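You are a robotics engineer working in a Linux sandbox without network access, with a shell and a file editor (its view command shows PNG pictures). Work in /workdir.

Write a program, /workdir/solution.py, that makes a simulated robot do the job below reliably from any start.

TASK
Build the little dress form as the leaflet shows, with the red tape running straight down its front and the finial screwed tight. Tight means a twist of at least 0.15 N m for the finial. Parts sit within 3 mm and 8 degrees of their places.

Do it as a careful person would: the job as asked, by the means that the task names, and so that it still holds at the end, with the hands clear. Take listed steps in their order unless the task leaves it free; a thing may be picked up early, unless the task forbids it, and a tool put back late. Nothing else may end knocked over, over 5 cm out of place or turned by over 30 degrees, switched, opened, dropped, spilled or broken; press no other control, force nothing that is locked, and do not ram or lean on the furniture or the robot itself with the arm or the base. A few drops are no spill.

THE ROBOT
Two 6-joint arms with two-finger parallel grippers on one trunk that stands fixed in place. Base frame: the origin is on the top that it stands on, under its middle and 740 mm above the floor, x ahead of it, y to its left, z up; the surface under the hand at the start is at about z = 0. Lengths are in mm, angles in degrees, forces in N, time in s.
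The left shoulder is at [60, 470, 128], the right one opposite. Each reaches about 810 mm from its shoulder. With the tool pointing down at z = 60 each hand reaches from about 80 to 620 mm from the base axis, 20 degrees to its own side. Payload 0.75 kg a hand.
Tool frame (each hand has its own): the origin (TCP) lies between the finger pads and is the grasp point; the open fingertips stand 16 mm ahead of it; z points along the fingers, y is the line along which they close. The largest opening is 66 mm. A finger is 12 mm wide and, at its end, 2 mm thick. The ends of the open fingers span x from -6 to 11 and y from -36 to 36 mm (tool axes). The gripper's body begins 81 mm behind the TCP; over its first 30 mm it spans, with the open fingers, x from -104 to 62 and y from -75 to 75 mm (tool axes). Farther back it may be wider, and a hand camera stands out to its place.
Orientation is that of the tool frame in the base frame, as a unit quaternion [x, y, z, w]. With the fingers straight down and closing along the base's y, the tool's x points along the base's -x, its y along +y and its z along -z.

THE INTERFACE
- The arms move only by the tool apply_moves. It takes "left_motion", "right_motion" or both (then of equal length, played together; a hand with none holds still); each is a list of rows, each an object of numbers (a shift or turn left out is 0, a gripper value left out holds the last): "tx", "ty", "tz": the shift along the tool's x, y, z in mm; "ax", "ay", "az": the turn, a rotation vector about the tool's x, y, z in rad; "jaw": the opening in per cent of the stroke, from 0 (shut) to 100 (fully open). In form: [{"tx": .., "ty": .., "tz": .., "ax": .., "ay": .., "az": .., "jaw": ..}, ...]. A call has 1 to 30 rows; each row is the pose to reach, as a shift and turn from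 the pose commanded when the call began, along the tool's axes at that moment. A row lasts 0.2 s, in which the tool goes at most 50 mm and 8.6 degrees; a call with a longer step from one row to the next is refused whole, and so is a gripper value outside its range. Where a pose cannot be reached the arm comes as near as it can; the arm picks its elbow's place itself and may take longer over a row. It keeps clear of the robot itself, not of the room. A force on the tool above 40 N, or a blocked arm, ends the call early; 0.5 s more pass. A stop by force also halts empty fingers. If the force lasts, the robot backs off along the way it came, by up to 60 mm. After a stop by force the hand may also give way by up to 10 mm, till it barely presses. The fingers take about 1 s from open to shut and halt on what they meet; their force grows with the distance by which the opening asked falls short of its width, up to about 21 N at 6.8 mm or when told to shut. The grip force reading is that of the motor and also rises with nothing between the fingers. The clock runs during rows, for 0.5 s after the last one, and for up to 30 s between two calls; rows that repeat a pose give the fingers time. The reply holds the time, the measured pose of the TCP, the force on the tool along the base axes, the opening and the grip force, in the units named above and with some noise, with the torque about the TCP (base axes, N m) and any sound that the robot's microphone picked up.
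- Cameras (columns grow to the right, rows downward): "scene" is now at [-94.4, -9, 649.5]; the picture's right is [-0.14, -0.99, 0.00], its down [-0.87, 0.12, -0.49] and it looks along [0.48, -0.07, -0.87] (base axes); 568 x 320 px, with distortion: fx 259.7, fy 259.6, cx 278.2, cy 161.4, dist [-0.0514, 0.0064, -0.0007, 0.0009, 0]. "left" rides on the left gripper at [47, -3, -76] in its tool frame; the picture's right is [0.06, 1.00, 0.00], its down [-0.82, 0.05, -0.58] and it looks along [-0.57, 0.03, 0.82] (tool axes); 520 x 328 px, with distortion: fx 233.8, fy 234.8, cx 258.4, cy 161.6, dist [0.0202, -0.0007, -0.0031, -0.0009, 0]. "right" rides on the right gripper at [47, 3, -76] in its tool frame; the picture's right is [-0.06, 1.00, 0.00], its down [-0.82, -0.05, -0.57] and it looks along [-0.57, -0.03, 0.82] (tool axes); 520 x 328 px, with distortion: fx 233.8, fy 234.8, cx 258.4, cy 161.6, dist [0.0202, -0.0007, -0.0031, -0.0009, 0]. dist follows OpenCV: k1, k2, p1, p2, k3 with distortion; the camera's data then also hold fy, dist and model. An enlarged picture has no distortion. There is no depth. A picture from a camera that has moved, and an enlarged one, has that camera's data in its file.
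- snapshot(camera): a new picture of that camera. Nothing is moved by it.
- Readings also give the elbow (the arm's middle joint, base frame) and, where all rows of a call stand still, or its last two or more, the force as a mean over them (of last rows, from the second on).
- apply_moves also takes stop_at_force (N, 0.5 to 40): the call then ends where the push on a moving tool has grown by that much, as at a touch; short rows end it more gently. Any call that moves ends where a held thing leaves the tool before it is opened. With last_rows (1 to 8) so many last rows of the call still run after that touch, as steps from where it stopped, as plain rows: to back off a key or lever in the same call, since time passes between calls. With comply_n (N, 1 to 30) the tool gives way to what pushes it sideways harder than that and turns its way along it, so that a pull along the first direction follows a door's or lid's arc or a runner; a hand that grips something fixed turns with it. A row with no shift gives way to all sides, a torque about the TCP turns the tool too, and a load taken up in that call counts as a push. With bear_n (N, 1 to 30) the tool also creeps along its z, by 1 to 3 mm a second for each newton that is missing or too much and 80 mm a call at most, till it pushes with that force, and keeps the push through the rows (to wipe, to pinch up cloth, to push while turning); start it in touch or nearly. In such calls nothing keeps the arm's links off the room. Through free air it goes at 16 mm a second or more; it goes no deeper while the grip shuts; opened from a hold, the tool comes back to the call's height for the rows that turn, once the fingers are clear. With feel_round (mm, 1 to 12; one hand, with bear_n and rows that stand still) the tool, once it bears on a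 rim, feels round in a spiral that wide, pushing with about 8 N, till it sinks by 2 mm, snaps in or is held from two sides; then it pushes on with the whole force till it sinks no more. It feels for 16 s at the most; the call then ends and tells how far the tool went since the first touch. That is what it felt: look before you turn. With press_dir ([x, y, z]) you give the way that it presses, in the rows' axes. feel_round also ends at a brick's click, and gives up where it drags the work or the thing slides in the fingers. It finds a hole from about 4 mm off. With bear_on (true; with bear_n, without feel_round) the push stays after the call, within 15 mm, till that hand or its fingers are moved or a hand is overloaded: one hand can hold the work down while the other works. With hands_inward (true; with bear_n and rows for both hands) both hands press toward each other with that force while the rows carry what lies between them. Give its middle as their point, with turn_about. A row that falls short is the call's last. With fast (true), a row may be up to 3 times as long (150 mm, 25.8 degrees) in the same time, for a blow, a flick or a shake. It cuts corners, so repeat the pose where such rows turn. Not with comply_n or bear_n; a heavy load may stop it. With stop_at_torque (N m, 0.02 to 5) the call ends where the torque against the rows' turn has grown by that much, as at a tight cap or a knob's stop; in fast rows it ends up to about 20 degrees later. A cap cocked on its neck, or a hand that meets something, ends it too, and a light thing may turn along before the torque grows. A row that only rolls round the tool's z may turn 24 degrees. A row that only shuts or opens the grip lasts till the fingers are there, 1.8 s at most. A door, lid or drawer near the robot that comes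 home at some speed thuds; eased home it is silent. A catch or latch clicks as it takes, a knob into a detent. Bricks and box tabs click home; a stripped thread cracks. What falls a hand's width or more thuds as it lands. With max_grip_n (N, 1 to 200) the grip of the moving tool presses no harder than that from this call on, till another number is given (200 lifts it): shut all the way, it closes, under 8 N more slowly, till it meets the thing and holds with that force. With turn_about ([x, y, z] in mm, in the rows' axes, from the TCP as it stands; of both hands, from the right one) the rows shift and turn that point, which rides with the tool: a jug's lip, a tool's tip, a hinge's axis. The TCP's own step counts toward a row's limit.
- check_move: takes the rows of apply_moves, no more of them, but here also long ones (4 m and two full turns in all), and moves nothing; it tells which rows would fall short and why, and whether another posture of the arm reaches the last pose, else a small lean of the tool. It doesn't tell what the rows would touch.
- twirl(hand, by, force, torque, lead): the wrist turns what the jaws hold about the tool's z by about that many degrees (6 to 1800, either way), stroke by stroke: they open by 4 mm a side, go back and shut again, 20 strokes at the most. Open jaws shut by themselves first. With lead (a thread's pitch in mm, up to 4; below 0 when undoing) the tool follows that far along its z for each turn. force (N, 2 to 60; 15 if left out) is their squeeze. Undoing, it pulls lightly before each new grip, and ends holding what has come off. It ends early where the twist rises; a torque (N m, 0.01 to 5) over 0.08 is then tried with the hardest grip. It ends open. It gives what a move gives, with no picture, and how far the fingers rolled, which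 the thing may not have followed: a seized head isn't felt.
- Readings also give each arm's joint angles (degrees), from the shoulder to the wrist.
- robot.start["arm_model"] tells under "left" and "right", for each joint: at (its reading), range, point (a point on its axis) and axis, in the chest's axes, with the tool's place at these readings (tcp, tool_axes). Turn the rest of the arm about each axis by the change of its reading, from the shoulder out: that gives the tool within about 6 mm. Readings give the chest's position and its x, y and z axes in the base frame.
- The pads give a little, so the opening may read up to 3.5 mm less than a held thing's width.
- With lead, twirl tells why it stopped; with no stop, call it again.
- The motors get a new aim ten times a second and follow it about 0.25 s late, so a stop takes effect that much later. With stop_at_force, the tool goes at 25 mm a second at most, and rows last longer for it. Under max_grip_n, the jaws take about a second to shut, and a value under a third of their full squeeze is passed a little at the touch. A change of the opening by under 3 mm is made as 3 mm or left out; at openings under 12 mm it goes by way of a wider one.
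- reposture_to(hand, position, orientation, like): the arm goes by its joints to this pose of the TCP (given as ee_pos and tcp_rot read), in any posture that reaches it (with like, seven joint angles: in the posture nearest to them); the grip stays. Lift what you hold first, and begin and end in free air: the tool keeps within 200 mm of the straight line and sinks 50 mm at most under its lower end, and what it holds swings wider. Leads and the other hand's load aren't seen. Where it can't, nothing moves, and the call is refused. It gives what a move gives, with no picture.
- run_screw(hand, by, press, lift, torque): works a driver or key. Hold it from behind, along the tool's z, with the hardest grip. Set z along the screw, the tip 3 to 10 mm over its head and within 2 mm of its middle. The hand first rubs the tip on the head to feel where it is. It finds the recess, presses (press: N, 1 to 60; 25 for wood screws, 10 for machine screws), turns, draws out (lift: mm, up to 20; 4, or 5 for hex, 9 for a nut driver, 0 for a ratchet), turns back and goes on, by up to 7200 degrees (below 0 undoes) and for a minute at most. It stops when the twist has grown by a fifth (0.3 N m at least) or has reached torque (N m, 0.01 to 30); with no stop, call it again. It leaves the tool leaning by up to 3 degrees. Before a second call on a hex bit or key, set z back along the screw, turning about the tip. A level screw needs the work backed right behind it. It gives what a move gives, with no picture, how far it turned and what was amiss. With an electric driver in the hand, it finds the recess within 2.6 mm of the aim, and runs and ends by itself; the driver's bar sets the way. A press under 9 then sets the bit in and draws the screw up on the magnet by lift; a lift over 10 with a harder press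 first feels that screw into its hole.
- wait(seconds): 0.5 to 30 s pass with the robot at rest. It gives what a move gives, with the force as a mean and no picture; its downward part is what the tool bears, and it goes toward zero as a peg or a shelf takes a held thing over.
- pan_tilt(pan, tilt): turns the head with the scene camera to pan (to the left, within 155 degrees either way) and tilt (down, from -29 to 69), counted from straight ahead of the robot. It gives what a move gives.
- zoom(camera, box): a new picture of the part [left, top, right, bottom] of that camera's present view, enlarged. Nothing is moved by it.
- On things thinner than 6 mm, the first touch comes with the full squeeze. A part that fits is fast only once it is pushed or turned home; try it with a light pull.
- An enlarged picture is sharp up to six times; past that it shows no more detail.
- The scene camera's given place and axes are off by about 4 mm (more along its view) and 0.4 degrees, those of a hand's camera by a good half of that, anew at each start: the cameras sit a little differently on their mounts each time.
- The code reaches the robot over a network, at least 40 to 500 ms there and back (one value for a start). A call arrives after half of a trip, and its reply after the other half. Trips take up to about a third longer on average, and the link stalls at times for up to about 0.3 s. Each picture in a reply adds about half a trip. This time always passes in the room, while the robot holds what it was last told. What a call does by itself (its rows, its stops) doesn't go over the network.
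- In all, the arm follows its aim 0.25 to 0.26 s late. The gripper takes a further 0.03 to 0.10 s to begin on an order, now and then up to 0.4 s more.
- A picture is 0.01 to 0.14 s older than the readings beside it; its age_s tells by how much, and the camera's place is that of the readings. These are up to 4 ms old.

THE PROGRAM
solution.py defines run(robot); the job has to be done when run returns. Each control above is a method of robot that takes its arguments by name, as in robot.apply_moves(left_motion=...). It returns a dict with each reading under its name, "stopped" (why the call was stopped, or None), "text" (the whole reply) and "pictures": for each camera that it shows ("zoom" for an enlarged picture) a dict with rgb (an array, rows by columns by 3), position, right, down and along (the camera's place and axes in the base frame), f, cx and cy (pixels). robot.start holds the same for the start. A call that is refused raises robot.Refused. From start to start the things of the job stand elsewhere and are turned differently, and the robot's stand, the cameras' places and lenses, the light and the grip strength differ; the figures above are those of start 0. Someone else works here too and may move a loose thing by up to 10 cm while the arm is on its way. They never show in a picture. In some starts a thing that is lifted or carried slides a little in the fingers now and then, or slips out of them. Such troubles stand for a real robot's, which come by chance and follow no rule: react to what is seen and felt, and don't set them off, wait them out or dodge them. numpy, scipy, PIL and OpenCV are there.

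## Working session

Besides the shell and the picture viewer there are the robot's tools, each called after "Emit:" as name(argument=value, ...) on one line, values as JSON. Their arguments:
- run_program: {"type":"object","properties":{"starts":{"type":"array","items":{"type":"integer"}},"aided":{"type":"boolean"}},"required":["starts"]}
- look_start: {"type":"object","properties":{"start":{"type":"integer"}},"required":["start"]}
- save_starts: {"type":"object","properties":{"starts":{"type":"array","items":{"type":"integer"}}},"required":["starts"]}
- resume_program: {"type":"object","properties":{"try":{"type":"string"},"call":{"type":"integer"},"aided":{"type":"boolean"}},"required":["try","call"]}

Start 0 reads:
time_s: 0.0
left_ee_pos: [307.4, 452.7, 251.8]
left_tcp_rot: [0.001, 1.0, 0.002, -0.004]
left_force: [0.9, 0.8, -0.2]
left_moment: [0.03, 0.02, 0.0]
left_opening: 66.0
left_grasp_force: 0.2
left_joint angles: [4.1, -20.6, 0.0, 106.4, -0.1, 94.7, 4.0]
left_elbow: [11.1, 474.0, 430.1]
right_ee_pos: [289.6, 9.1, 212.5]
right_tcp_rot: [-0.001, 1.0, -0.006, -0.003]
right_force: [0.2, -0.2, 0.1]
right_moment: [0.0, -0.03, 0.01]
right_opening: 66.0
right_grasp_force: 0.0
right_joint angles: [64.4, 48.3, 0.0, 16.2, 0.1, 116.4, 64.2]
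right_elbow: [174.1, -231.7, 282.9]
chest position: [-0.0, -0.2, 128.1]
chest axes: [[1.0, -0.0002, 0.0], [0.0002, 1.0, 0.0], [0.0, 0.0, 1.0]]
head pan, tilt: [-7.9, 60.9]
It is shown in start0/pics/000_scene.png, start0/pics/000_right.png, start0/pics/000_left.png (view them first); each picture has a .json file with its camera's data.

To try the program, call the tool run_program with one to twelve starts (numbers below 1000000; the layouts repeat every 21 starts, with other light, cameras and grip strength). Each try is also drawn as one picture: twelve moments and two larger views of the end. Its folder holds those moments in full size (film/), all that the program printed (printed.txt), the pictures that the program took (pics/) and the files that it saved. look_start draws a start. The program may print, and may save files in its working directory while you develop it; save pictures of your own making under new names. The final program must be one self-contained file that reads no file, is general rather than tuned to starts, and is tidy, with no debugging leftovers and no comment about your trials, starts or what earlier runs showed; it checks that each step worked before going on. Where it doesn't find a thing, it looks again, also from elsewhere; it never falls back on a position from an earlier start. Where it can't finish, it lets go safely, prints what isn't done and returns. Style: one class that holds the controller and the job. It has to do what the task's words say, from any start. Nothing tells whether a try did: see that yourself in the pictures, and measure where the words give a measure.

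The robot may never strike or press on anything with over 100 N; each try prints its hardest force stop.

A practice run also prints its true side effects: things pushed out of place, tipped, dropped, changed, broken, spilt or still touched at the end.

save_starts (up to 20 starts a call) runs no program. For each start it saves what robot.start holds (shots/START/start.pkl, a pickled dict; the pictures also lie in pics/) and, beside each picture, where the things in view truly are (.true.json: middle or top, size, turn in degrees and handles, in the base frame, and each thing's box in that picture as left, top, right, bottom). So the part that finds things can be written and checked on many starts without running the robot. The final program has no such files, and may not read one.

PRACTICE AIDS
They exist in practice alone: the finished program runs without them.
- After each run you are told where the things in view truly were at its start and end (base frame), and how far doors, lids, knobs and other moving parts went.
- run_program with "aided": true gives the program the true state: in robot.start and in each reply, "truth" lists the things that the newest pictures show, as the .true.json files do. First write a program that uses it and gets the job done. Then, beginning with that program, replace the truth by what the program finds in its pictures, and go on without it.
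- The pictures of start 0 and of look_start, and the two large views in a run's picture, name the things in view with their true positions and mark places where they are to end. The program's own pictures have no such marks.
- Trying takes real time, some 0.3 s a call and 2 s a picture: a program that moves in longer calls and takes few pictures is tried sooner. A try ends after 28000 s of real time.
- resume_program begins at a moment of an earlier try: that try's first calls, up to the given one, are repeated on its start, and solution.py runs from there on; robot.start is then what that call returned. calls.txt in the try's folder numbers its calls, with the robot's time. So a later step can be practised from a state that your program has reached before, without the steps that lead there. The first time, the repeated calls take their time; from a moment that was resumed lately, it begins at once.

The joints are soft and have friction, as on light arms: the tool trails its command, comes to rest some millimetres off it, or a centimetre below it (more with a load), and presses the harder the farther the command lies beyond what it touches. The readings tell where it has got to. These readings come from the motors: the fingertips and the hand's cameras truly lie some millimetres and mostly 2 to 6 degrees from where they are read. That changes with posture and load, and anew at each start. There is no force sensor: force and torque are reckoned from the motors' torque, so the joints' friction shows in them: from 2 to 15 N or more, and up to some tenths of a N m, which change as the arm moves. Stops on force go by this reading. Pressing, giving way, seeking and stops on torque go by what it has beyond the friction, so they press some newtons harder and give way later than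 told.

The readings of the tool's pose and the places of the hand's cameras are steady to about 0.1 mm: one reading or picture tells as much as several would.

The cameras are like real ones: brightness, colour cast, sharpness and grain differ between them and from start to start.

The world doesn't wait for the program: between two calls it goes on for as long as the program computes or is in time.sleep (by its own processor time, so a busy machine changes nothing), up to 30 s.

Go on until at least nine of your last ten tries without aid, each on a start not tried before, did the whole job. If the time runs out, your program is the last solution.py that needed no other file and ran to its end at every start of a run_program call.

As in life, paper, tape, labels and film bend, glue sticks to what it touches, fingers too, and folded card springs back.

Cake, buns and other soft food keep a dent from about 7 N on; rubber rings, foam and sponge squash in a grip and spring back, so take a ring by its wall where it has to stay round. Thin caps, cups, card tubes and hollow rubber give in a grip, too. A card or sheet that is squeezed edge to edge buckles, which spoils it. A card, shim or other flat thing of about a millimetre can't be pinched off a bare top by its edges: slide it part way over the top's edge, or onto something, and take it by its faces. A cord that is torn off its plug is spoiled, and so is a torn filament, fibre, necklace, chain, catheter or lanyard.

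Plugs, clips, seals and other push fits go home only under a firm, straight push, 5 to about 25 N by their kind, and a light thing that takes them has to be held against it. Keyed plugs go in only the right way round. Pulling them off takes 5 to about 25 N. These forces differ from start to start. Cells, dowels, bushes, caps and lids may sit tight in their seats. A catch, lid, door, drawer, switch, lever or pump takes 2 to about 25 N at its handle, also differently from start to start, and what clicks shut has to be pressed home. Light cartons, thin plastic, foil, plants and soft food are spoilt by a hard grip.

```bash
cd /workdir; ls -laR . | head -50; cat start0/pics/*.json; nproc; python3 -V; pip list 2>/dev/null
```

```text
.:
total 16
drwxr-xr-x  4 agent agent 4096 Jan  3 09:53 .
drwxr-xr-x 22 root  root  4096 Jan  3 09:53 ..
drwxr-xr-x  2 agent agent 4096 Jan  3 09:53 pics
drwxr-xr-x  3 agent agent 4096 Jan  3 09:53 start0

./pics:
total 8
drwxr-xr-x 2 agent agent 4096 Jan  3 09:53 .
drwxr-xr-x 4 agent agent 4096 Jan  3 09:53 ..

./start0:
total 12
drwxr-xr-x 3 agent agent 4096 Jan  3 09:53 .
drwxr-xr-x 4 agent agent 4096 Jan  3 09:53 ..
drwxr-xr-x 2 agent agent 4096 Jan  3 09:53 pics

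./start0/pics:
total 728
drwxr-xr-x 2 agent agent   4096 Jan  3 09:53 .
drwxr-xr-x 3 agent agent   4096 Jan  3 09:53 ..
-rw-r--r-- 1 agent agent    275 Jan  1  1970 000_left.json
-rw-r--r-- 1 agent agent 250483 Jan  1  1970 000_left.png
-rw-r--r-- 1 agent agent    274 Jan  1  1970 000_right.json
-rw-r--r-- 1 agent agent 189443 Jan  1  1970 000_right.png
-rw-r--r-- 1 agent agent    274 Jan  1  1970 000_scene.json
-rw-r--r-- 1 agent agent 275351 Jan  1  1970 000_scene.png
{"position": [260.8, 449.8, 327.1], "right": [-0.0595, 0.9982, 0.0056], "down": [0.8206, 0.0458, 0.5695], "along": [0.5683, 0.0385, -0.8219], "f": 233.8, "cx": 258.4, "cy": 161.6, "fy": 234.8, "dist": [0.0202, -0.0007, -0.0031, -0.0009, 0], "model": "radial", "age_s": 0.116}{"position": [242.8, 13.2, 287.9], "right": [0.0567, 0.9984, -0.0115], "down": [0.8204, -0.04, 0.5703], "along": [0.5689, -0.0418, -0.8214], "f": 233.8, "cx": 258.4, "cy": 161.6, "fy": 234.8, "dist": [0.0202, -0.0007, -0.0031, -0.0009, 0], "model": "radial", "age_s": 0.128}{"position": [-94.4, -9.0, 649.5], "right": [-0.1371, -0.9906, 0.0], "down": [-0.8651, 0.1198, -0.4871], "along": [0.4825, -0.0668, -0.8734], "f": 259.7, "cx": 278.2, "cy": 161.4, "fy": 259.6, "dist": [-0.0514, 0.0064, -0.0007, 0.0009, 0], "model": "radial", "age_s": 0.121}2
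Python 3.13.15
```

View /workdir/start0/pics/000_scene.png

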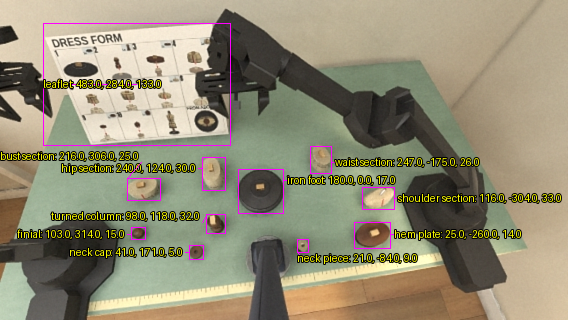

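View /workdir/start0/pics/000_right.png

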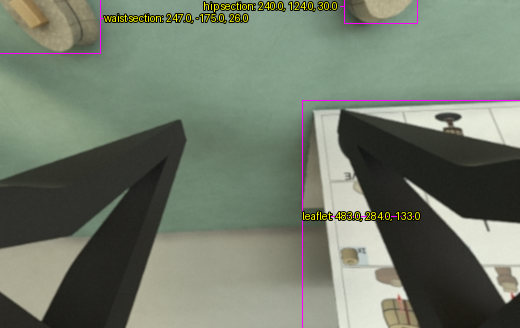

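View /workdir/start0/pics/000_left.png

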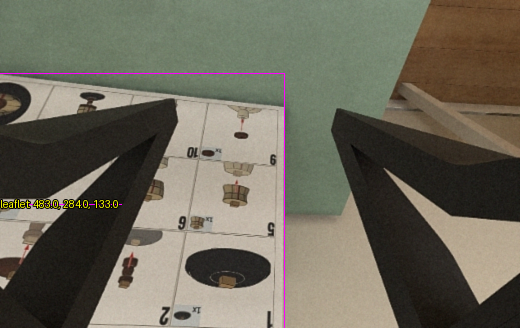

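Emit:
save_starts(starts=[0,1,2,3,4,5,6,7,8,9,10,11,12,13,14,15,16,17,18,19])

```text
shots/0: start.pkl, pics/000_scene.true.json, pics/000_right.true.json, pics/000_left.true.json
shots/1: start.pkl, pics/000_scene.true.json, pics/000_right.true.json, pics/000_left.true.json
shots/2: start.pkl, pics/000_scene.true.json, pics/000_right.true.json, pics/000_left.true.json
shots/3: start.pkl, pics/000_scene.true.json, pics/000_right.true.json, pics/000_left.true.json
shots/4: start.pkl, pics/000_scene.true.json, pics/000_right.true.json, pics/000_left.true.json
shots/5: start.pkl, pics/000_scene.true.json, pics/000_right.true.json, pics/000_left.true.json
shots/6: start.pkl, pics/000_scene.true.json, pics/000_right.true.json, pics/000_left.true.json
shots/7: start.pkl, pics/000_scene.true.json, pics/000_right.true.json, pics/000_left.true.json
shots/8: start.pkl, pics/000_scene.true.json, pics/000_right.true.json, pics/000_left.true.json
shots/9: start.pkl, pics/000_scene.true.json, pics/000_right.true.json, pics/000_left.true.json
shots/10: start.pkl, pics/000_scene.true.json, pics/000_right.true.json, pics/000_left.true.json
shots/11: start.pkl, pics/000_scene.true.json, pics/000_right.true.json, pics/000_left.true.json
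shots/12: start.pkl, pics/000_scene.true.json, pics/000_right.true.json, pics/000_left.true.json
shots/13: start.pkl, pics/000_scene.true.json, pics/000_right.true.json, pics/000_left.true.json
shots/14: start.pkl, pics/000_scene.true.json, pics/000_right.true.json, pics/000_left.true.json
shots/15: start.pkl, pics/000_scene.true.json, pics/000_right.true.json, pics/000_left.true.json
shots/16: start.pkl, pics/000_scene.true.json, pics/000_right.true.json, pics/000_left.true.json
shots/17: start.pkl, pics/000_scene.true.json, pics/000_right.true.json, pics/000_left.true.json
shots/18: start.pkl, pics/000_scene.true.json, pics/000_right.true.json, pics/000_left.true.json
shots/19: start.pkl, pics/000_scene.true.json, pics/000_right.true.json, pics/000_left.true.json
```

Emit:
look_start(start=1)

```text
time_s: 0.0
left_ee_pos: [258.5, 329.5, 339.5]
left_tcp_rot: [0.0, 1.0, 0.003, -0.004]
left_force: [-0.1, -0.6, 0.8]
left_moment: [-0.02, 0.0, 0.0]
left_opening: 66.0
left_grasp_force: 0.1
left_joint angles: [35.3, -17.8, 0.0, 86.8, 0.0, 111.6, 35.2]
left_elbow: [32.1, 490.1, 432.0]
right_ee_pos: [395.3, -469.0, 204.3]
right_tcp_rot: [0.001, 1.0, 0.001, -0.005]
right_force: [-0.5, -1.0, 0.4]
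right_moment: [-0.02, 0.02, -0.03]
right_opening: 66.0
right_grasp_force: 0.1
right_joint angles: [0.1, -4.0, 0.0, 99.2, 0.1, 85.4, 0.1]
right_elbow: [99.2, -470.1, 431.0]
chest position: [0.0, -0.2, 128.0]
chest axes: [[1.0, 0.0, 0.0], [0.0, 1.0, 0.0], [0.0, 0.0, 1.0]]
head pan, tilt: [17.3, 64.3]
pictures: runs/002_start1/pics/000_scene.png, runs/002_start1/pics/000_right.png, runs/002_start1/pics/000_left.png
```

```bash
cd /workdir; cat shots/0/pics/000_scene.true.json; echo; cat shots/1/pics/000_scene.true.json; python3 -c "
import pickle,pprint
d=pickle.load(open('shots/0/start.pkl','rb'))
for k,v in d.items():
    if k=='pictures':
        for c,p in v.items(): print(c,{a:(b.shape if a=='rgb' else b) for a,b in p.items()})
    else: print(k); pprint.pprint(v,width=200)
import scipy,cv2,numpy,PIL; print(scipy.__version__,cv2.__version__,numpy.__version__)
"; python3 -c "import matplotlib"; python3 -c "import mujoco"; python3 -c "import sklearn";python3 -c "import torch"; which gcc cc g++; free -g
```

```text
{"time_s": 0.0, "things": [{"name": "turned column", "centre": [98.0, 118.0, 32.0], "size": [34.0, 34.0, 63.0], "yaw": 6.0, "tilt": 0, "foot_top_z": [0.0, 63.0], "box": [206, 214, 225, 233]}, {"name": "hem plate", "centre": [25.0, -260.0, 14.0], "size": [88.0, 58.0, 27.0], "yaw": 99.0, "tilt": 0, "foot_top_z": [0.0, 27.0], "box": [354, 222, 390, 248]}, {"name": "hip section", "centre": [240.0, 124.0, 30.0], "size": [84.0, 54.0, 59.0], "yaw": 7.0, "tilt": 0, "foot_top_z": [0.0, 59.0], "box": [202, 157, 225, 190]}, {"name": "waist section", "centre": [247.0, -175.0, 26.0], "size": [71.0, 47.0, 51.0], "yaw": 16.0, "tilt": 0, "foot_top_z": [0.0, 51.0], "box": [310, 146, 331, 173]}, {"name": "bust section", "centre": [216.0, 306.0, 25.0], "size": [78.0, 51.0, 49.0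], "yaw": -85.0, "tilt": 0, "foot_top_z": [0.0, 49.0], "box": [127, 178, 160, 200]}, {"name": "shoulder section", "centre": [116.0, -304.0, 33.0], "size": [89.0, 48.0, 66.0], "yaw": -76.0, "tilt": 0, "foot_top_z": [0.0, 66.0], "box": [362, 187, 394, 209]}, {"name": "neck piece", "centre": [21.0, -84.0, 9.0], "size": [26.0, 26.0, 18.0], "yaw": -30.0, "tilt": 0, "foot_top_z": [0.0, 18.0], "box": [297, 239, 308, 252]}, {"name": "neck cap", "centre": [41.0, 171.0, 5.0], "size": [32.0, 32.0, 9.0], "yaw": 60.0, "tilt": 0, "foot_top_z": [0.0, 9.0], "box": [189, 245, 203, 259]}, {"name": "finial", "centre": [103.0, 314.0, 15.0], "size": [27.0, 27.0, 29.0], "yaw": 65.0, "tilt": 0, "foot_top_z": [0.0, 29.0], "box": [131, 227, 145, 239]}, {"name": "iron foot", "centre": [180.0, 0.0, 17.0], "size": [124.0, 124.0, 33.0], "yaw": -90.0, "tilt": 0, "foot_top_z": [0.0, 33.0], "box": [238, 169, 283, 213]}, {"name": "leaflet", "centre": [483.0, 284.0, 133.0], "size": [420.0, 193.0, 265.0], "yaw": -93.0, "tilt": 0, "foot_top_z": [0.0, 265.0], "box": [43, 23, 230, 145]}]}
{"time_s": 0.0, "things": [{"name": "turned column", "centre": [182.0, 210.0, 32.0], "size": [34.0, 34.0, 63.0], "yaw": -21.0, "tilt": 0, "foot_top_z": [0.0, 63.0], "box": [235, 140, 250, 161]}, {"name": "hem plate", "centre": [35.0, -219.0, 14.0], "size": [88.0, 58.0, 27.0], "yaw": 106.0, "tilt": 0, "foot_top_z": [0.0, 27.0], "box": [382, 249, 425, 277]}, {"name": "hip section", "centre": [225.0, 82.0, 30.0], "size": [84.0, 54.0, 59.0], "yaw": -119.0, "tilt": 0, "foot_top_z": [0.0, 59.0], "box": [282, 135, 311, 168]}, {"name": "waist section", "centre": [237.0, -184.0, 26.0], "size": [71.0, 47.0, 51.0], "yaw": 31.0, "tilt": 0, "foot_top_z": [0.0, 51.0], "box": [387, 160, 415, 192]}, {"name": "bust section", "centre": [325.0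, 22.0, 25.0], "size": [78.0, 51.0, 49.0], "yaw": -62.0, "tilt": 0, "foot_top_z": [0.0, 49.0], "box": [314, 113, 344, 135]}, {"name": "shoulder section", "centre": [348.0, -120.0, 33.0], "size": [89.0, 48.0, 66.0], "yaw": -96.0, "tilt": 0, "foot_top_z": [0.0, 66.0], "box": [365, 121, 399, 145]}, {"name": "neck piece", "centre": [94.0, 116.0, 9.0], "size": [26.0, 26.0, 18.0], "yaw": -83.0, "tilt": 0, "foot_top_z": [0.0, 18.0], "box": [262, 189, 273, 202]}, {"name": "neck cap", "centre": [-13.0, 198.0, 5.0], "size": [32.0, 32.0, 9.0], "yaw": 22.0, "tilt": 0, "foot_top_z": [0.0, 9.0], "box": [212, 220, 226, 234]}, {"name": "finial", "centre": [149.0, 371.0, 15.0], "size": [27.0, 27.0, 29.0], "yaw": 159.0, "tilt": 0, "foot_top_z": [0.0, 29.0], "box": [176, 142, 188, 154]}, {"name": "leaflet", "centre": [498.0, 239.0, 133.0], "size": [420.0, 193.0, 265.0], "yaw": -93.0, "tilt": 0, "foot_top_z": [0.0, 265.0], "box": [196, -10, 364, 108]}]}stopped
None
text
('time_s: 0.0\n'
 'left_ee_pos: [307.4, 452.7, 251.8]\n'
 'left_tcp_rot: [0.001, 1.0, 0.002, -0.004]\n'
 'left_force: [0.9, 0.8, -0.2]\n'
 'left_moment: [0.03, 0.02, 0.0]\n'
 'left_opening: 66.0\n'
 'left_grasp_force: 0.2\n'
 'left_joint angles: [4.1, -20.6, 0.0, 106.4, -0.1, 94.7, 4.0]\n'
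 'left_elbow: [11.1, 474.0, 430.1]\n'
 'right_ee_pos: [289.6, 9.1, 212.5]\n'
 'right_tcp_rot: [-0.001, 1.0, -0.006, -0.003]\n'
 'right_force: [0.2, -0.2, 0.1]\n'
 'right_moment: [0.0, -0.03, 0.01]\n'
 'right_opening: 66.0\n'
 'right_grasp_force: 0.0\n'
 'right_joint angles: [64.4, 48.3, 0.0, 16.2, 0.1, 116.4, 64.2]\n'
 'right_elbow: [174.1, -231.7, 282.9]\n'
 'chest position: [-0.0, -0.2, 128.1]\n'
 'chest axes: [[1.0, -0.0002, 0.0], [0.0002, 1.0, 0.0], [0.0, 0.0, 1.0]]\n'
 'head pan, tilt: [-7.9, 60.9]')
time_s
0.0
left_ee_pos
[307.4, 452.7, 251.8]
left_tcp_rot
[0.001, 1.0, 0.002, -0.004]
left_force
[0.9, 0.8, -0.2]
left_moment
[0.03, 0.02, 0.0]
left_opening
66.0
left_grasp_force
0.2
left_joint angles
[4.1, -20.6, 0.0, 106.4, -0.1, 94.7, 4.0]
left_elbow
[11.1, 474.0, 430.1]
right_ee_pos
[289.6, 9.1, 212.5]
right_tcp_rot
[-0.001, 1.0, -0.006, -0.003]
right_force
[0.2, -0.2, 0.1]
right_moment
[0.0, -0.03, 0.01]
right_opening
66.0
right_grasp_force
0.0
right_joint angles
[64.4, 48.3, 0.0, 16.2, 0.1, 116.4, 64.2]
right_elbow
[174.1, -231.7, 282.9]
chest position
[-0.0, -0.2, 128.1]
chest axes
[[1.0, -0.0002, 0.0], [0.0002, 1.0, 0.0], [0.0, 0.0, 1.0]]
head pan, tilt
[-7.9, 60.9]
scene {'position': array([-94.4,  -9. , 649.5]), 'right': array([-0.1371, -0.9906,  0.    ]), 'down': array([-0.8651,  0.1198, -0.4871]), 'along': array([ 0.4825, -0.0668, -0.8734]), 'f': 259.7, 'cx': 278.2, 'cy': 161.4, 'fy': 259.6, 'dist': array([-0.0514,  0.0064, -0.0007,  0.0009,  0.    ]), 'model': 'radial', 'age_s': 0.121, 'rgb': (320, 568, 3)}
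right {'position': array([242.8,  13.2, 287.9]), 'right': array([ 0.0567,  0.9984, -0.0115]), 'down': array([ 0.8204, -0.04  ,  0.5703]), 'along': array([ 0.5689, -0.0418, -0.8214]), 'f': 233.8, 'cx': 258.4, 'cy': 161.6, 'fy': 234.8, 'dist': array([ 0.0202, -0.0007, -0.0031, -0.0009,  0.    ]), 'model': 'radial', 'age_s': 0.128, 'rgb': (328, 520, 3)}
left {'position': array([260.8, 449.8, 327.1]), 'right': array([-0.0595,  0.9982,  0.0056]), 'down': array([0.8206, 0.0458, 0.5695]), 'along': array([ 0.5683,  0.0385, -0.8219]), 'f': 233.8, 'cx': 258.4, 'cy': 161.6, 'fy': 234.8, 'dist': array([ 0.0202, -0.0007, -0.0031, -0.0009,  0.    ]), 'model': 'radial', 'age_s': 0.116, 'rgb': (328, 520, 3)}
arm_model
{'left': {'at': [4.1, -20.55, 0.0, 106.4, -0.13, 94.67, 4.0],
          'axis': [[0.0, 0.0, -1.0], [0.0715, 0.9974, 0.0], [0.0, 0.0, 0.0], [0.0715, 0.9974, 0.0], [-0.9948, 0.0713, -0.0724], [0.0713, 0.9975, 0.0023], [0.009, -0.0029, 1.0]],
          'point': [[60.0, 470.0, -48.0], [60.0, 470.0, 0.0], [60.0, 470.0, 0.0], [10.6, 473.5, 301.8], [209.5, 459.3, 316.3], [309.0, 452.1, 323.6], [308.1, 452.5, 218.8]],
          'range': [[-175.0, 175.0], [-104.0, 70.0], [0.0, 0.0], [2.0, 178.0], [-175.0, 175.0], [-105.0, 126.0], [-175.0, 175.0]],
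          'slides': [False, False, False, False, False, False, False],
          'tcp': [307.3, 452.7, 123.8],
          'tool_axes': [[-1.0, 0.0008, 0.0082], [0.0009, 1.0, 0.0029], [-0.0082, 0.0029, -1.0]]},
 'right': {'at': [64.37, 48.28, 0.0, 16.23, 0.12, 116.38, 64.23],
           'axis': [[0.0, 0.0, 1.0], [-0.9016, 0.4326, 0.0], [0.0, 0.0, 0.0], [-0.9016, 0.4326, 0.0], [0.3905, 0.8138, 0.4304], [-0.902, 0.4318, 0.0019], [-0.0084, -0.0131, -0.9999]],
           'point': [[60.0, -470.0, -48.0], [60.0, -470.0, 0.0], [60.0, -470.0, 0.0], [174.0, -232.4, 155.2], [252.1, -69.6, 241.3], [291.2, 11.8, 284.4], [290.3, 10.4, 179.6]],
           'range': [[-175.0, 175.0], [-104.0, 70.0], [0.0, 0.0], [2.0, 178.0], [-175.0, 175.0], [-105.0, 126.0], [-175.0, 175.0]],
           'slides': [False, False, False, False, False, False, False],
           'tcp': [289.6, 9.2, 84.6],
           'tool_axes': [[-1.0, -0.0024, 0.0076], [-0.0025, 0.9999, -0.013], [-0.0076, -0.0131, -0.9999]]}}
1.16.1 4.12.0 2.3.5
               total        used        free      shared  buff/cache   available
Mem:               3           0           3           0           0           3
Swap:              0           0           0Traceback (most recent call last):
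  File "<string>", line 1, in <module>
    import matplotlib
ModuleNotFoundError: No module named 'matplotlib'
Traceback (most recent call last):
  File "<string>", line 1, in <module>
    import sklearn
ModuleNotFoundError: No module named 'sklearn'
Traceback (most recent call last):
  File "<string>", line 1, in <module>
    import torch
ModuleNotFoundError: No module named 'torch'
which: no gcc in (/usr/local/sbin:/usr/local/bin:/usr/sbin:/usr/bin:/sbin:/bin)
which: no cc in (/usr/local/sbin:/usr/local/bin:/usr/sbin:/usr/bin:/sbin:/bin)
which: no g++ in (/usr/local/sbin:/usr/local/bin:/usr/sbin:/usr/bin:/sbin:/bin)
```

View /workdir/runs/002_start1/pics/000_scene.png

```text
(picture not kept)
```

```bash
cd /workdir; cat > solution.py <<'EOF'
import numpy as np, cv2, pickle
def save(name, p):
    cv2.imwrite(name+'.png', p['rgb'][:,:,::-1])
def run(robot):
    s = robot.start
    print(s.keys())
    print(s.get('truth'))
    r = robot.pan_tilt(pan=25, tilt=45)
    print(r['text'], r.keys(), r['pictures'].keys())
    r = robot.snapshot(camera='scene')
    print(r['text'], r.keys(), r.get('truth'))
    save('a_scene', r['pictures']['scene'])
    tr = r['truth']
    things = tr['things'] if isinstance(tr, dict) and 'things' in tr else tr
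    print(things)
EOF
```

```text
(no output)
```

Emit:
run_program(starts=[1], aided=true)

```text
start 1: the program ran to its end; ended at 2 s after 2 calls; force stops 0; side effects: none; picture: runs/003_start1/film.png
truly, at the start (base frame, mm): turned column middle [182.0, 210.0, 32.0], turned -21.0 degrees; hem plate middle [35.0, -219.0, 14.0], turned 106.0 degrees; hip section middle [225.0, 82.0, 30.0], turned -119.0 degrees; waist section middle [237.0, -184.0, 26.0], turned 31.0 degrees; bust section middle [325.0, 22.0, 25.0], turned -62.0 degrees; shoulder section middle [348.0, -120.0, 33.0], turned -96.0 degrees; neck piece middle [94.0, 116.0, 9.0], turned -83.0 degrees; neck cap middle [-13.0, 198.0, 5.0], turned 22.0 degrees; finial middle [149.0, 371.0, 15.0], turned 159.0 degrees; leaflet middle [498.0, 239.0, 133.0], turned -93.0 degrees
truly, at the end (base frame, mm): turned column middle [182.0, 210.0, 32.0], turned -21.0 degrees; hip section middle [225.0, 82.0, 30.0], turned -119.0 degrees; waist section middle [237.0, -184.0, 26.0], turned 31.0 degrees; bust section middle [325.0, 22.0, 25.0], turned -62.0 degrees; shoulder section middle [348.0, -120.0, 33.0], turned -96.0 degrees; neck piece middle [94.0, 116.0, 9.0], turned -83.0 degrees; finial middle [149.0, 371.0, 15.0], turned 159.0 degrees; leaflet middle [498.0, 239.0, 133.0], turned -93.0 degrees
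elbow', 'right_ee_pos', 'right_tcp_rot', 'right_force', 'right_moment', 'right_opening', 'right_grasp_force', 'right_joint angles', 'right_elbow', 'chest position', 'chest axes', 'head pan, tilt', 'truth', 'pictures']) dict_keys([])
taken dict_keys(['stopped', 'text', 'taken', 'truth', 'pictures']) [{'name': 'turned column', 'centre': [182.0, 210.0, 32.0], 'size': [34.0, 34.0, 63.0], 'yaw': -21.0, 'tilt': 0, 'foot_top_z': [0.0, 63.0]}, {'name': 'hip section', 'centre': [225.0, 82.0, 30.0], 'size': [84.0, 54.0, 59.0], 'yaw': -119.0, 'tilt': 0, 'foot_top_z': [0.0, 59.0]}, {'name': 'waist section', 'centre': [237.0, -184.0, 26.0], 'size': [71.0, 47.0, 51.0], 'yaw': 31.0, 'tilt': 0, 'foot_top_z': [0.0, 51.0]}, {'name': 'bust section', 'centre': [325.0, 22.0, 25.0], 'size': [78.0, 51.0, 49.0], 'yaw': -62.0, 'tilt': 0, 'foot_top_z': [0.0, 49.0]}, {'name': 'shoulder section', 'centre': [348.0, -120.0, 33.0], 'size': [89.0, 48.0, 66.0], 'yaw': -96.0, 'tilt': 0, 'foot_top_z': [0.0, 66.0]}, {'name': 'neck piece', 'centre': [94.0, 116.0, 9.0], 'size': [26.0, 26.0, 18.0], 'yaw': -83.0, 'tilt': 0, 'foot_top_z': [0.0, 18.0]}, {'name': 'finial', 'centre': [149.0, 371.0, 15.0], 'size': [27.0, 27.0, 29.0], 'yaw': 159.0, 'tilt': 0, 'foot_top_z': [0.0, 29.0]}, {'name': 'leaflet', 'centre': [498.0, 239.0, 133.0], 'size': [420.0, 193.0, 265.0], 'yaw': -93.0, 'tilt': 0, 'foot_top_z': [0.0, 265.0]}]
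[{'name': 'turned column', 'centre': [182.0, 210.0, 32.0], 'size': [34.0, 34.0, 63.0], 'yaw': -21.0, 'tilt': 0, 'foot_top_z': [0.0, 63.0]}, {'name': 'hip section', 'centre': [225.0, 82.0, 30.0], 'size': [84.0, 54.0, 59.0], 'yaw': -119.0, 'tilt': 0, 'foot_top_z': [0.0, 59.0]}, {'name': 'waist section', 'centre': [237.0, -184.0, 26.0], 'size': [71.0, 47.0, 51.0], 'yaw': 31.0, 'tilt': 0, 'foot_top_z': [0.0, 51.0]}, {'name': 'bust section', 'centre': [325.0, 22.0, 25.0], 'size': [78.0, 51.0, 49.0], 'yaw': -62.0, 'tilt': 0, 'foot_top_z': [0.0, 49.0]}, {'name': 'shoulder section', 'centre': [348.0, -120.0, 33.0], 'size': [89.0, 48.0, 66.0], 'yaw': -96.0, 'tilt': 0, 'foot_top_z': [0.0, 66.0]}, {'name': 'neck piece', 'centre': [94.0, 116.0, 9.0], 'size': [26.0, 26.0, 18.0], 'yaw': -83.0, 'tilt': 0, 'foot_top_z': [0.0, 18.0]}, {'name': 'finial', 'centre': [149.0, 371.0, 15.0], 'size': [27.0, 27.0, 29.0], 'yaw': 159.0, 'tilt': 0, 'foot_top_z': [0.0, 29.0]}, {'name': 'leaflet', 'centre': [498.0, 239.0, 133.0], 'size': [420.0, 193.0, 265.0], 'yaw': -93.0, 'tilt': 0, 'foot_top_z': [0.0, 265.0]}]
```

```bash
cd /workdir; ls -R runs/003_start1; cat runs/003_start1/calls.txt; cat > solution.py <<'EOF'
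import numpy as np, cv2, pickle
def save(name, p):
    cv2.imwrite(name+'.png', p['rgb'][:,:,::-1])
def proj(p, X):
    d = np.array(X)-p['position']
    x,y,z = d@p['right'], d@p['down'], d@p['along']
    x/=z; y/=z; r2=x*x+y*y
    k=p.get('dist',[0]*5); s=1+k[0]*r2+k[1]*r2*r2
    return p['cx']+p['f']*x*s, p['cy']+p['f']*y*s
def run(robot):
    s = robot.start
    tr0={t['name']:t for t in s['truth']}
    r = robot.pan_tilt(pan=22, tilt=40)
    r = robot.snapshot(camera='scene')
    p = r['pictures']['scene']
    save('a_scene', p)
    u,v=proj(p,tr0['leaflet']['centre'])
    r=robot.zoom(camera='scene', box=[int(u-95),int(v-55),int(u+95),int(v+55)])
    print(r['text'],{k:(x if k!='rgb' else x.shape) for k,x in r['pictures']['zoom'].items()})
    save('leaf', r['pictures']['zoom'])
    for i,(du,dv) in enumerate([(-1,-1),(1,-1),(-1,1),(1,1)]):
        cu,cv=u+du*40,v+dv*25
        r=robot.zoom(camera='scene', box=[int(cu-47),int(cv-30),int(cu+47),int(cv+30)])
        print(r['text'],{k:(x if k!='rgb' else x.shape) for k,x in r['pictures']['zoom'].items()})
        save('leaf%d'%i, r['pictures']['zoom'])
    r = robot.pan_tilt(pan=0, tilt=65)
    r = robot.snapshot(camera='scene')
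    p = r['pictures']['scene']
    tr0['foot']={'centre':[180,-60,17]}
    for n,t in tr0.items():
        if n=='leaflet': continue
        u,v=proj(p,t['centre'])
        r=robot.zoom(camera='scene', box=[int(u-30),int(v-30),int(u+30),int(v+30)])
        print(r['text'],{k:(x if k!='rgb' else x.shape) for k,x in r['pictures']['zoom'].items()})
        save('part_'+n.replace(' ','_'), r['pictures']['zoom'])
EOF
```

```text
runs/003_start1:
a_scene.png
calls.txt
film
film.png
pics
printed.txt
solution.py

runs/003_start1/film:
00_0s.png
01_0s.png
02_0s.png
03_1s.png
04_1s.png
05_1s.png
06_1s.png
07_1s.png
08_1s.png
09_2s.png
10_2s.png
11_2s.png

runs/003_start1/pics:
000_left.json
000_left.png
000_right.json
000_right.png
000_scene.json
000_scene.png
002_scene.json
002_scene.png
1 1.3 s pan_tilt
2 1.4 s snapshot
```

Emit:
run_program(starts=[1], aided=true)

```text
start 1: the program ran to its end; ended at 6 s after 19 calls; force stops 0; side effects: none; picture: runs/004_start1/film.png
truly, at the start (base frame, mm): turned column middle [182.0, 210.0, 32.0], turned -21.0 degrees; hem plate middle [35.0, -219.0, 14.0], turned 106.0 degrees; hip section middle [225.0, 82.0, 30.0], turned -119.0 degrees; waist section middle [237.0, -184.0, 26.0], turned 31.0 degrees; bust section middle [325.0, 22.0, 25.0], turned -62.0 degrees; shoulder section middle [348.0, -120.0, 33.0], turned -96.0 degrees; neck piece middle [94.0, 116.0, 9.0], turned -83.0 degrees; neck cap middle [-13.0, 198.0, 5.0], turned 22.0 degrees; finial middle [149.0, 371.0, 15.0], turned 159.0 degrees; leaflet middle [498.0, 239.0, 133.0], turned -93.0 degrees
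truly, at the end (base frame, mm): turned column middle [182.0, 210.0, 32.0], turned -21.0 degrees; hem plate middle [35.0, -219.0, 14.0], turned 106.0 degrees; hip section middle [225.0, 82.0, 30.0], turned -119.0 degrees; waist section middle [237.0, -184.0, 26.0], turned 31.0 degrees; bust section middle [325.0, 22.0, 25.0], turned -62.0 degrees; shoulder section middle [348.0, -120.0, 33.0], turned -96.0 degrees; neck piece middle [94.0, 116.0, 9.0], turned -83.0 degrees; neck cap middle [-13.0, 198.0, 5.0], turned 22.0 degrees; finial middle [149.0, 371.0, 15.0], turned 159.0 degrees; leaflet middle [498.0, 239.0, 133.0], turned -93.0 degrees
([-9.061e-01,  7.000e-04, -4.231e-01]), 'along': array([ 4.231e-01, -3.000e-04, -9.061e-01]), 'f': 1483.4, 'cx': 460.6, 'cy': 230.5, 'age_s': 0.103, 'rgb': (319, 568, 3)}
5.28 times; it has an f, cx and cy of its own {'position': array([-9.880e+01, -1.000e-01,  6.449e+02]), 'right': array([-8.e-04, -1.e+00,  0.e+00]), 'down': array([-9.061e-01,  7.000e-04, -4.231e-01]), 'along': array([ 4.231e-01, -3.000e-04, -9.061e-01]), 'f': 1479.1, 'cx': -102.9, 'cy': 252.1, 'age_s': 0.13, 'rgb': (319, 568, 3)}
5.29 times; it has an f, cx and cy of its own {'position': array([-9.880e+01, -1.000e-01,  6.449e+02]), 'right': array([-8.e-04, -1.e+00,  0.e+00]), 'down': array([-9.061e-01,  7.000e-04, -4.231e-01]), 'along': array([ 4.231e-01, -3.000e-04, -9.061e-01]), 'f': 1481.3, 'cx': 332.9, 'cy': 406.0, 'age_s': 0.1, 'rgb': (319, 568, 3)}
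5.27 times; it has an f, cx and cy of its own {'position': array([-9.880e+01, -1.000e-01,  6.449e+02]), 'right': array([-8.e-04, -1.e+00,  0.e+00]), 'down': array([-9.061e-01,  7.000e-04, -4.231e-01]), 'along': array([ 4.231e-01, -3.000e-04, -9.061e-01]), 'f': 1474.9, 'cx': 46.6, 'cy': 453.0, 'age_s': 0.103, 'rgb': (319, 568, 3)}
5.27 times; it has an f, cx and cy of its own {'position': array([-9.880e+01, -1.000e-01,  6.449e+02]), 'right': array([-8.e-04, -1.e+00,  0.e+00]), 'down': array([-9.061e-01,  7.000e-04, -4.231e-01]), 'along': array([ 4.231e-01, -3.000e-04, -9.061e-01]), 'f': 1474.9, 'cx': 550.3, 'cy': -50.8, 'age_s': 0.107, 'rgb': (319, 568, 3)}
5.14 times; it has an f, cx and cy of its own {'position': array([-9.880e+01, -1.000e-01,  6.449e+02]), 'right': array([-8.e-04, -1.e+00,  0.e+00]), 'down': array([-9.061e-01,  7.000e-04, -4.231e-01]), 'along': array([ 4.231e-01, -3.000e-04, -9.061e-01]), 'f': 1437.6, 'cx': 749.1, 'cy': -292.2, 'age_s': 0.101, 'rgb': (319, 568, 3)}
5.19 times; it has an f, cx and cy of its own {'position': array([-9.880e+01, -1.000e-01,  6.449e+02]), 'right': array([-8.e-04, -1.e+00,  0.e+00]), 'down': array([-9.061e-01,  7.000e-04, -4.231e-01]), 'along': array([ 4.231e-01, -3.000e-04, -9.061e-01]), 'f': 1451.8, 'cx': 1089.2, 'cy': 70.6, 'age_s': 0.104, 'rgb': (319, 568, 3)}
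5.31 times; it has an f, cx and cy of its own {'position': array([-9.880e+01, -1.000e-01,  6.449e+02]), 'right': array([-8.e-04, -1.e+00,  0.e+00]), 'down': array([-9.061e-01,  7.000e-04, -4.231e-01]), 'along': array([ 4.231e-01, -3.000e-04, -9.061e-01]), 'f': 1485.6, 'cx': 157.3, 'cy': 134.9, 'age_s': 0.131, 'rgb': (319, 568, 3)}
```

```bash
cd /workdir/runs/004_start1; head -c 2500 printed.txt; python3 -c "
import cv2,numpy as np,glob
a=[cv2.imread('leaf%d.png'%i) for i in range(4)]
h=min(x.shape[0] for x in a);w=min(x.shape[1] for x in a)
a=[x[:h,:w] for x in a]
im=np.vstack([np.hstack(a[:2]),np.hstack(a[2:])])
cv2.imwrite('/workdir/pics/leafall.png',cv2.resize(im,None,fx=1.6,fy=1.6,interpolation=cv2.INTER_CUBIC))
a=[cv2.imread(f)[:319,120:440] for f in sorted(glob.glob('part_*'))]
im=np.vstack([np.hstack(a[:5]),np.hstack(a[5:])])
cv2.imwrite('/workdir/pics/parts.png',im)
"
```

```text
2.88 times; it has an f, cx and cy of its own {'position': array([-80.3,  32.2, 677.6]), 'right': array([ 0.3743, -0.9273,  0.    ]), 'down': array([-0.5957, -0.2404, -0.7664]), 'along': array([ 0.7107,  0.2868, -0.6424]), 'f': 805.4, 'cx': 261.2, 'cy': 137.2, 'age_s': 0.122, 'rgb': (319, 568, 3)}
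5.29 times; it has an f, cx and cy of its own {'position': array([-80.3,  32.2, 677.6]), 'right': array([ 0.3743, -0.9273,  0.    ]), 'down': array([-0.5957, -0.2404, -0.7664]), 'along': array([ 0.7107,  0.2868, -0.6424]), 'f': 1481.3, 'cx': 455.7, 'cy': 251.9, 'age_s': 0.116, 'rgb': (319, 568, 3)}
5.28 times; it has an f, cx and cy of its own {'position': array([-80.3,  32.2, 677.6]), 'right': array([ 0.3743, -0.9273,  0.    ]), 'down': array([-0.5957, -0.2404, -0.7664]), 'along': array([ 0.7107,  0.2868, -0.6424]), 'f': 1479.1, 'cx': 29.9, 'cy': 252.1, 'age_s': 0.109, 'rgb': (319, 568, 3)}
5.28 times; it has an f, cx and cy of its own {'position': array([-80.3,  32.2, 677.6]), 'right': array([ 0.3743, -0.9273,  0.    ]), 'down': array([-0.5957, -0.2404, -0.7664]), 'along': array([ 0.7107,  0.2868, -0.6424]), 'f': 1477.0, 'cx': 455.4, 'cy': -13.9, 'age_s': 0.113, 'rgb': (319, 568, 3)}
5.27 times; it has an f, cx and cy of its own {'position': array([-80.3,  32.2, 677.6]), 'right': array([ 0.3743, -0.9273,  0.    ]), 'down': array([-0.5957, -0.2404, -0.7664]), 'along': array([ 0.7107,  0.2868, -0.6424]), 'f': 1474.9, 'cx': 30.2, 'cy': -13.9, 'age_s': 0.107, 'rgb': (319, 568, 3)}
5.26 times; it has an f, cx and cy of its own {'position': array([-9.880e+01, -1.000e-01,  6.449e+02]), 'right': array([-8.e-04, -1.e+00,  0.e+00]), 'down': array([-9.061e-01,  7.000e-04, -4.231e-01]), 'along': array([ 4.231e-01, -3.000e-04, -9.061e-01]), 'f': 1472.7, 'cx': 746.4, 'cy': 150.7, 'age_s': 0.106, 'rgb': (319, 568, 3)}
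5.19 times; it has an f, cx and cy of its own {'position': array([-9.880e+01, -1.000e-01,  6.449e+02]), 'right': array([-8.e-04, -1.e+00,  0.e+00]), 'down': array([-9.061e-01,  7.000e-04, -4.231e-01]), 'along': array([ 4.231e-01, -3.000e-04, -9.061e-01]), 'f': 1453.9, 'cx': -219.0, 'cy': -175.3, 'age_s': 0.099, 'rgb': (319, 568, 3)}
5.30 times; it has an f, cx and cy of its own {'position': array([-9.880e+01, -1.000e-01,  6.449e+02]), 'right': array([-8.e-04, -1.e+00,  0.e+00]), 'down': array([-9.061e-01,  7.000e-04, -4.231e-01]), 'along': array([ 4.231e-01, -3.000e-04, -9.061e-01]), 'f': 1483.4, 'cx': 460.6, 'cy': 230.5, 'age_s': 0.103, 'rgb': (319, 568, 3)}
5.
```

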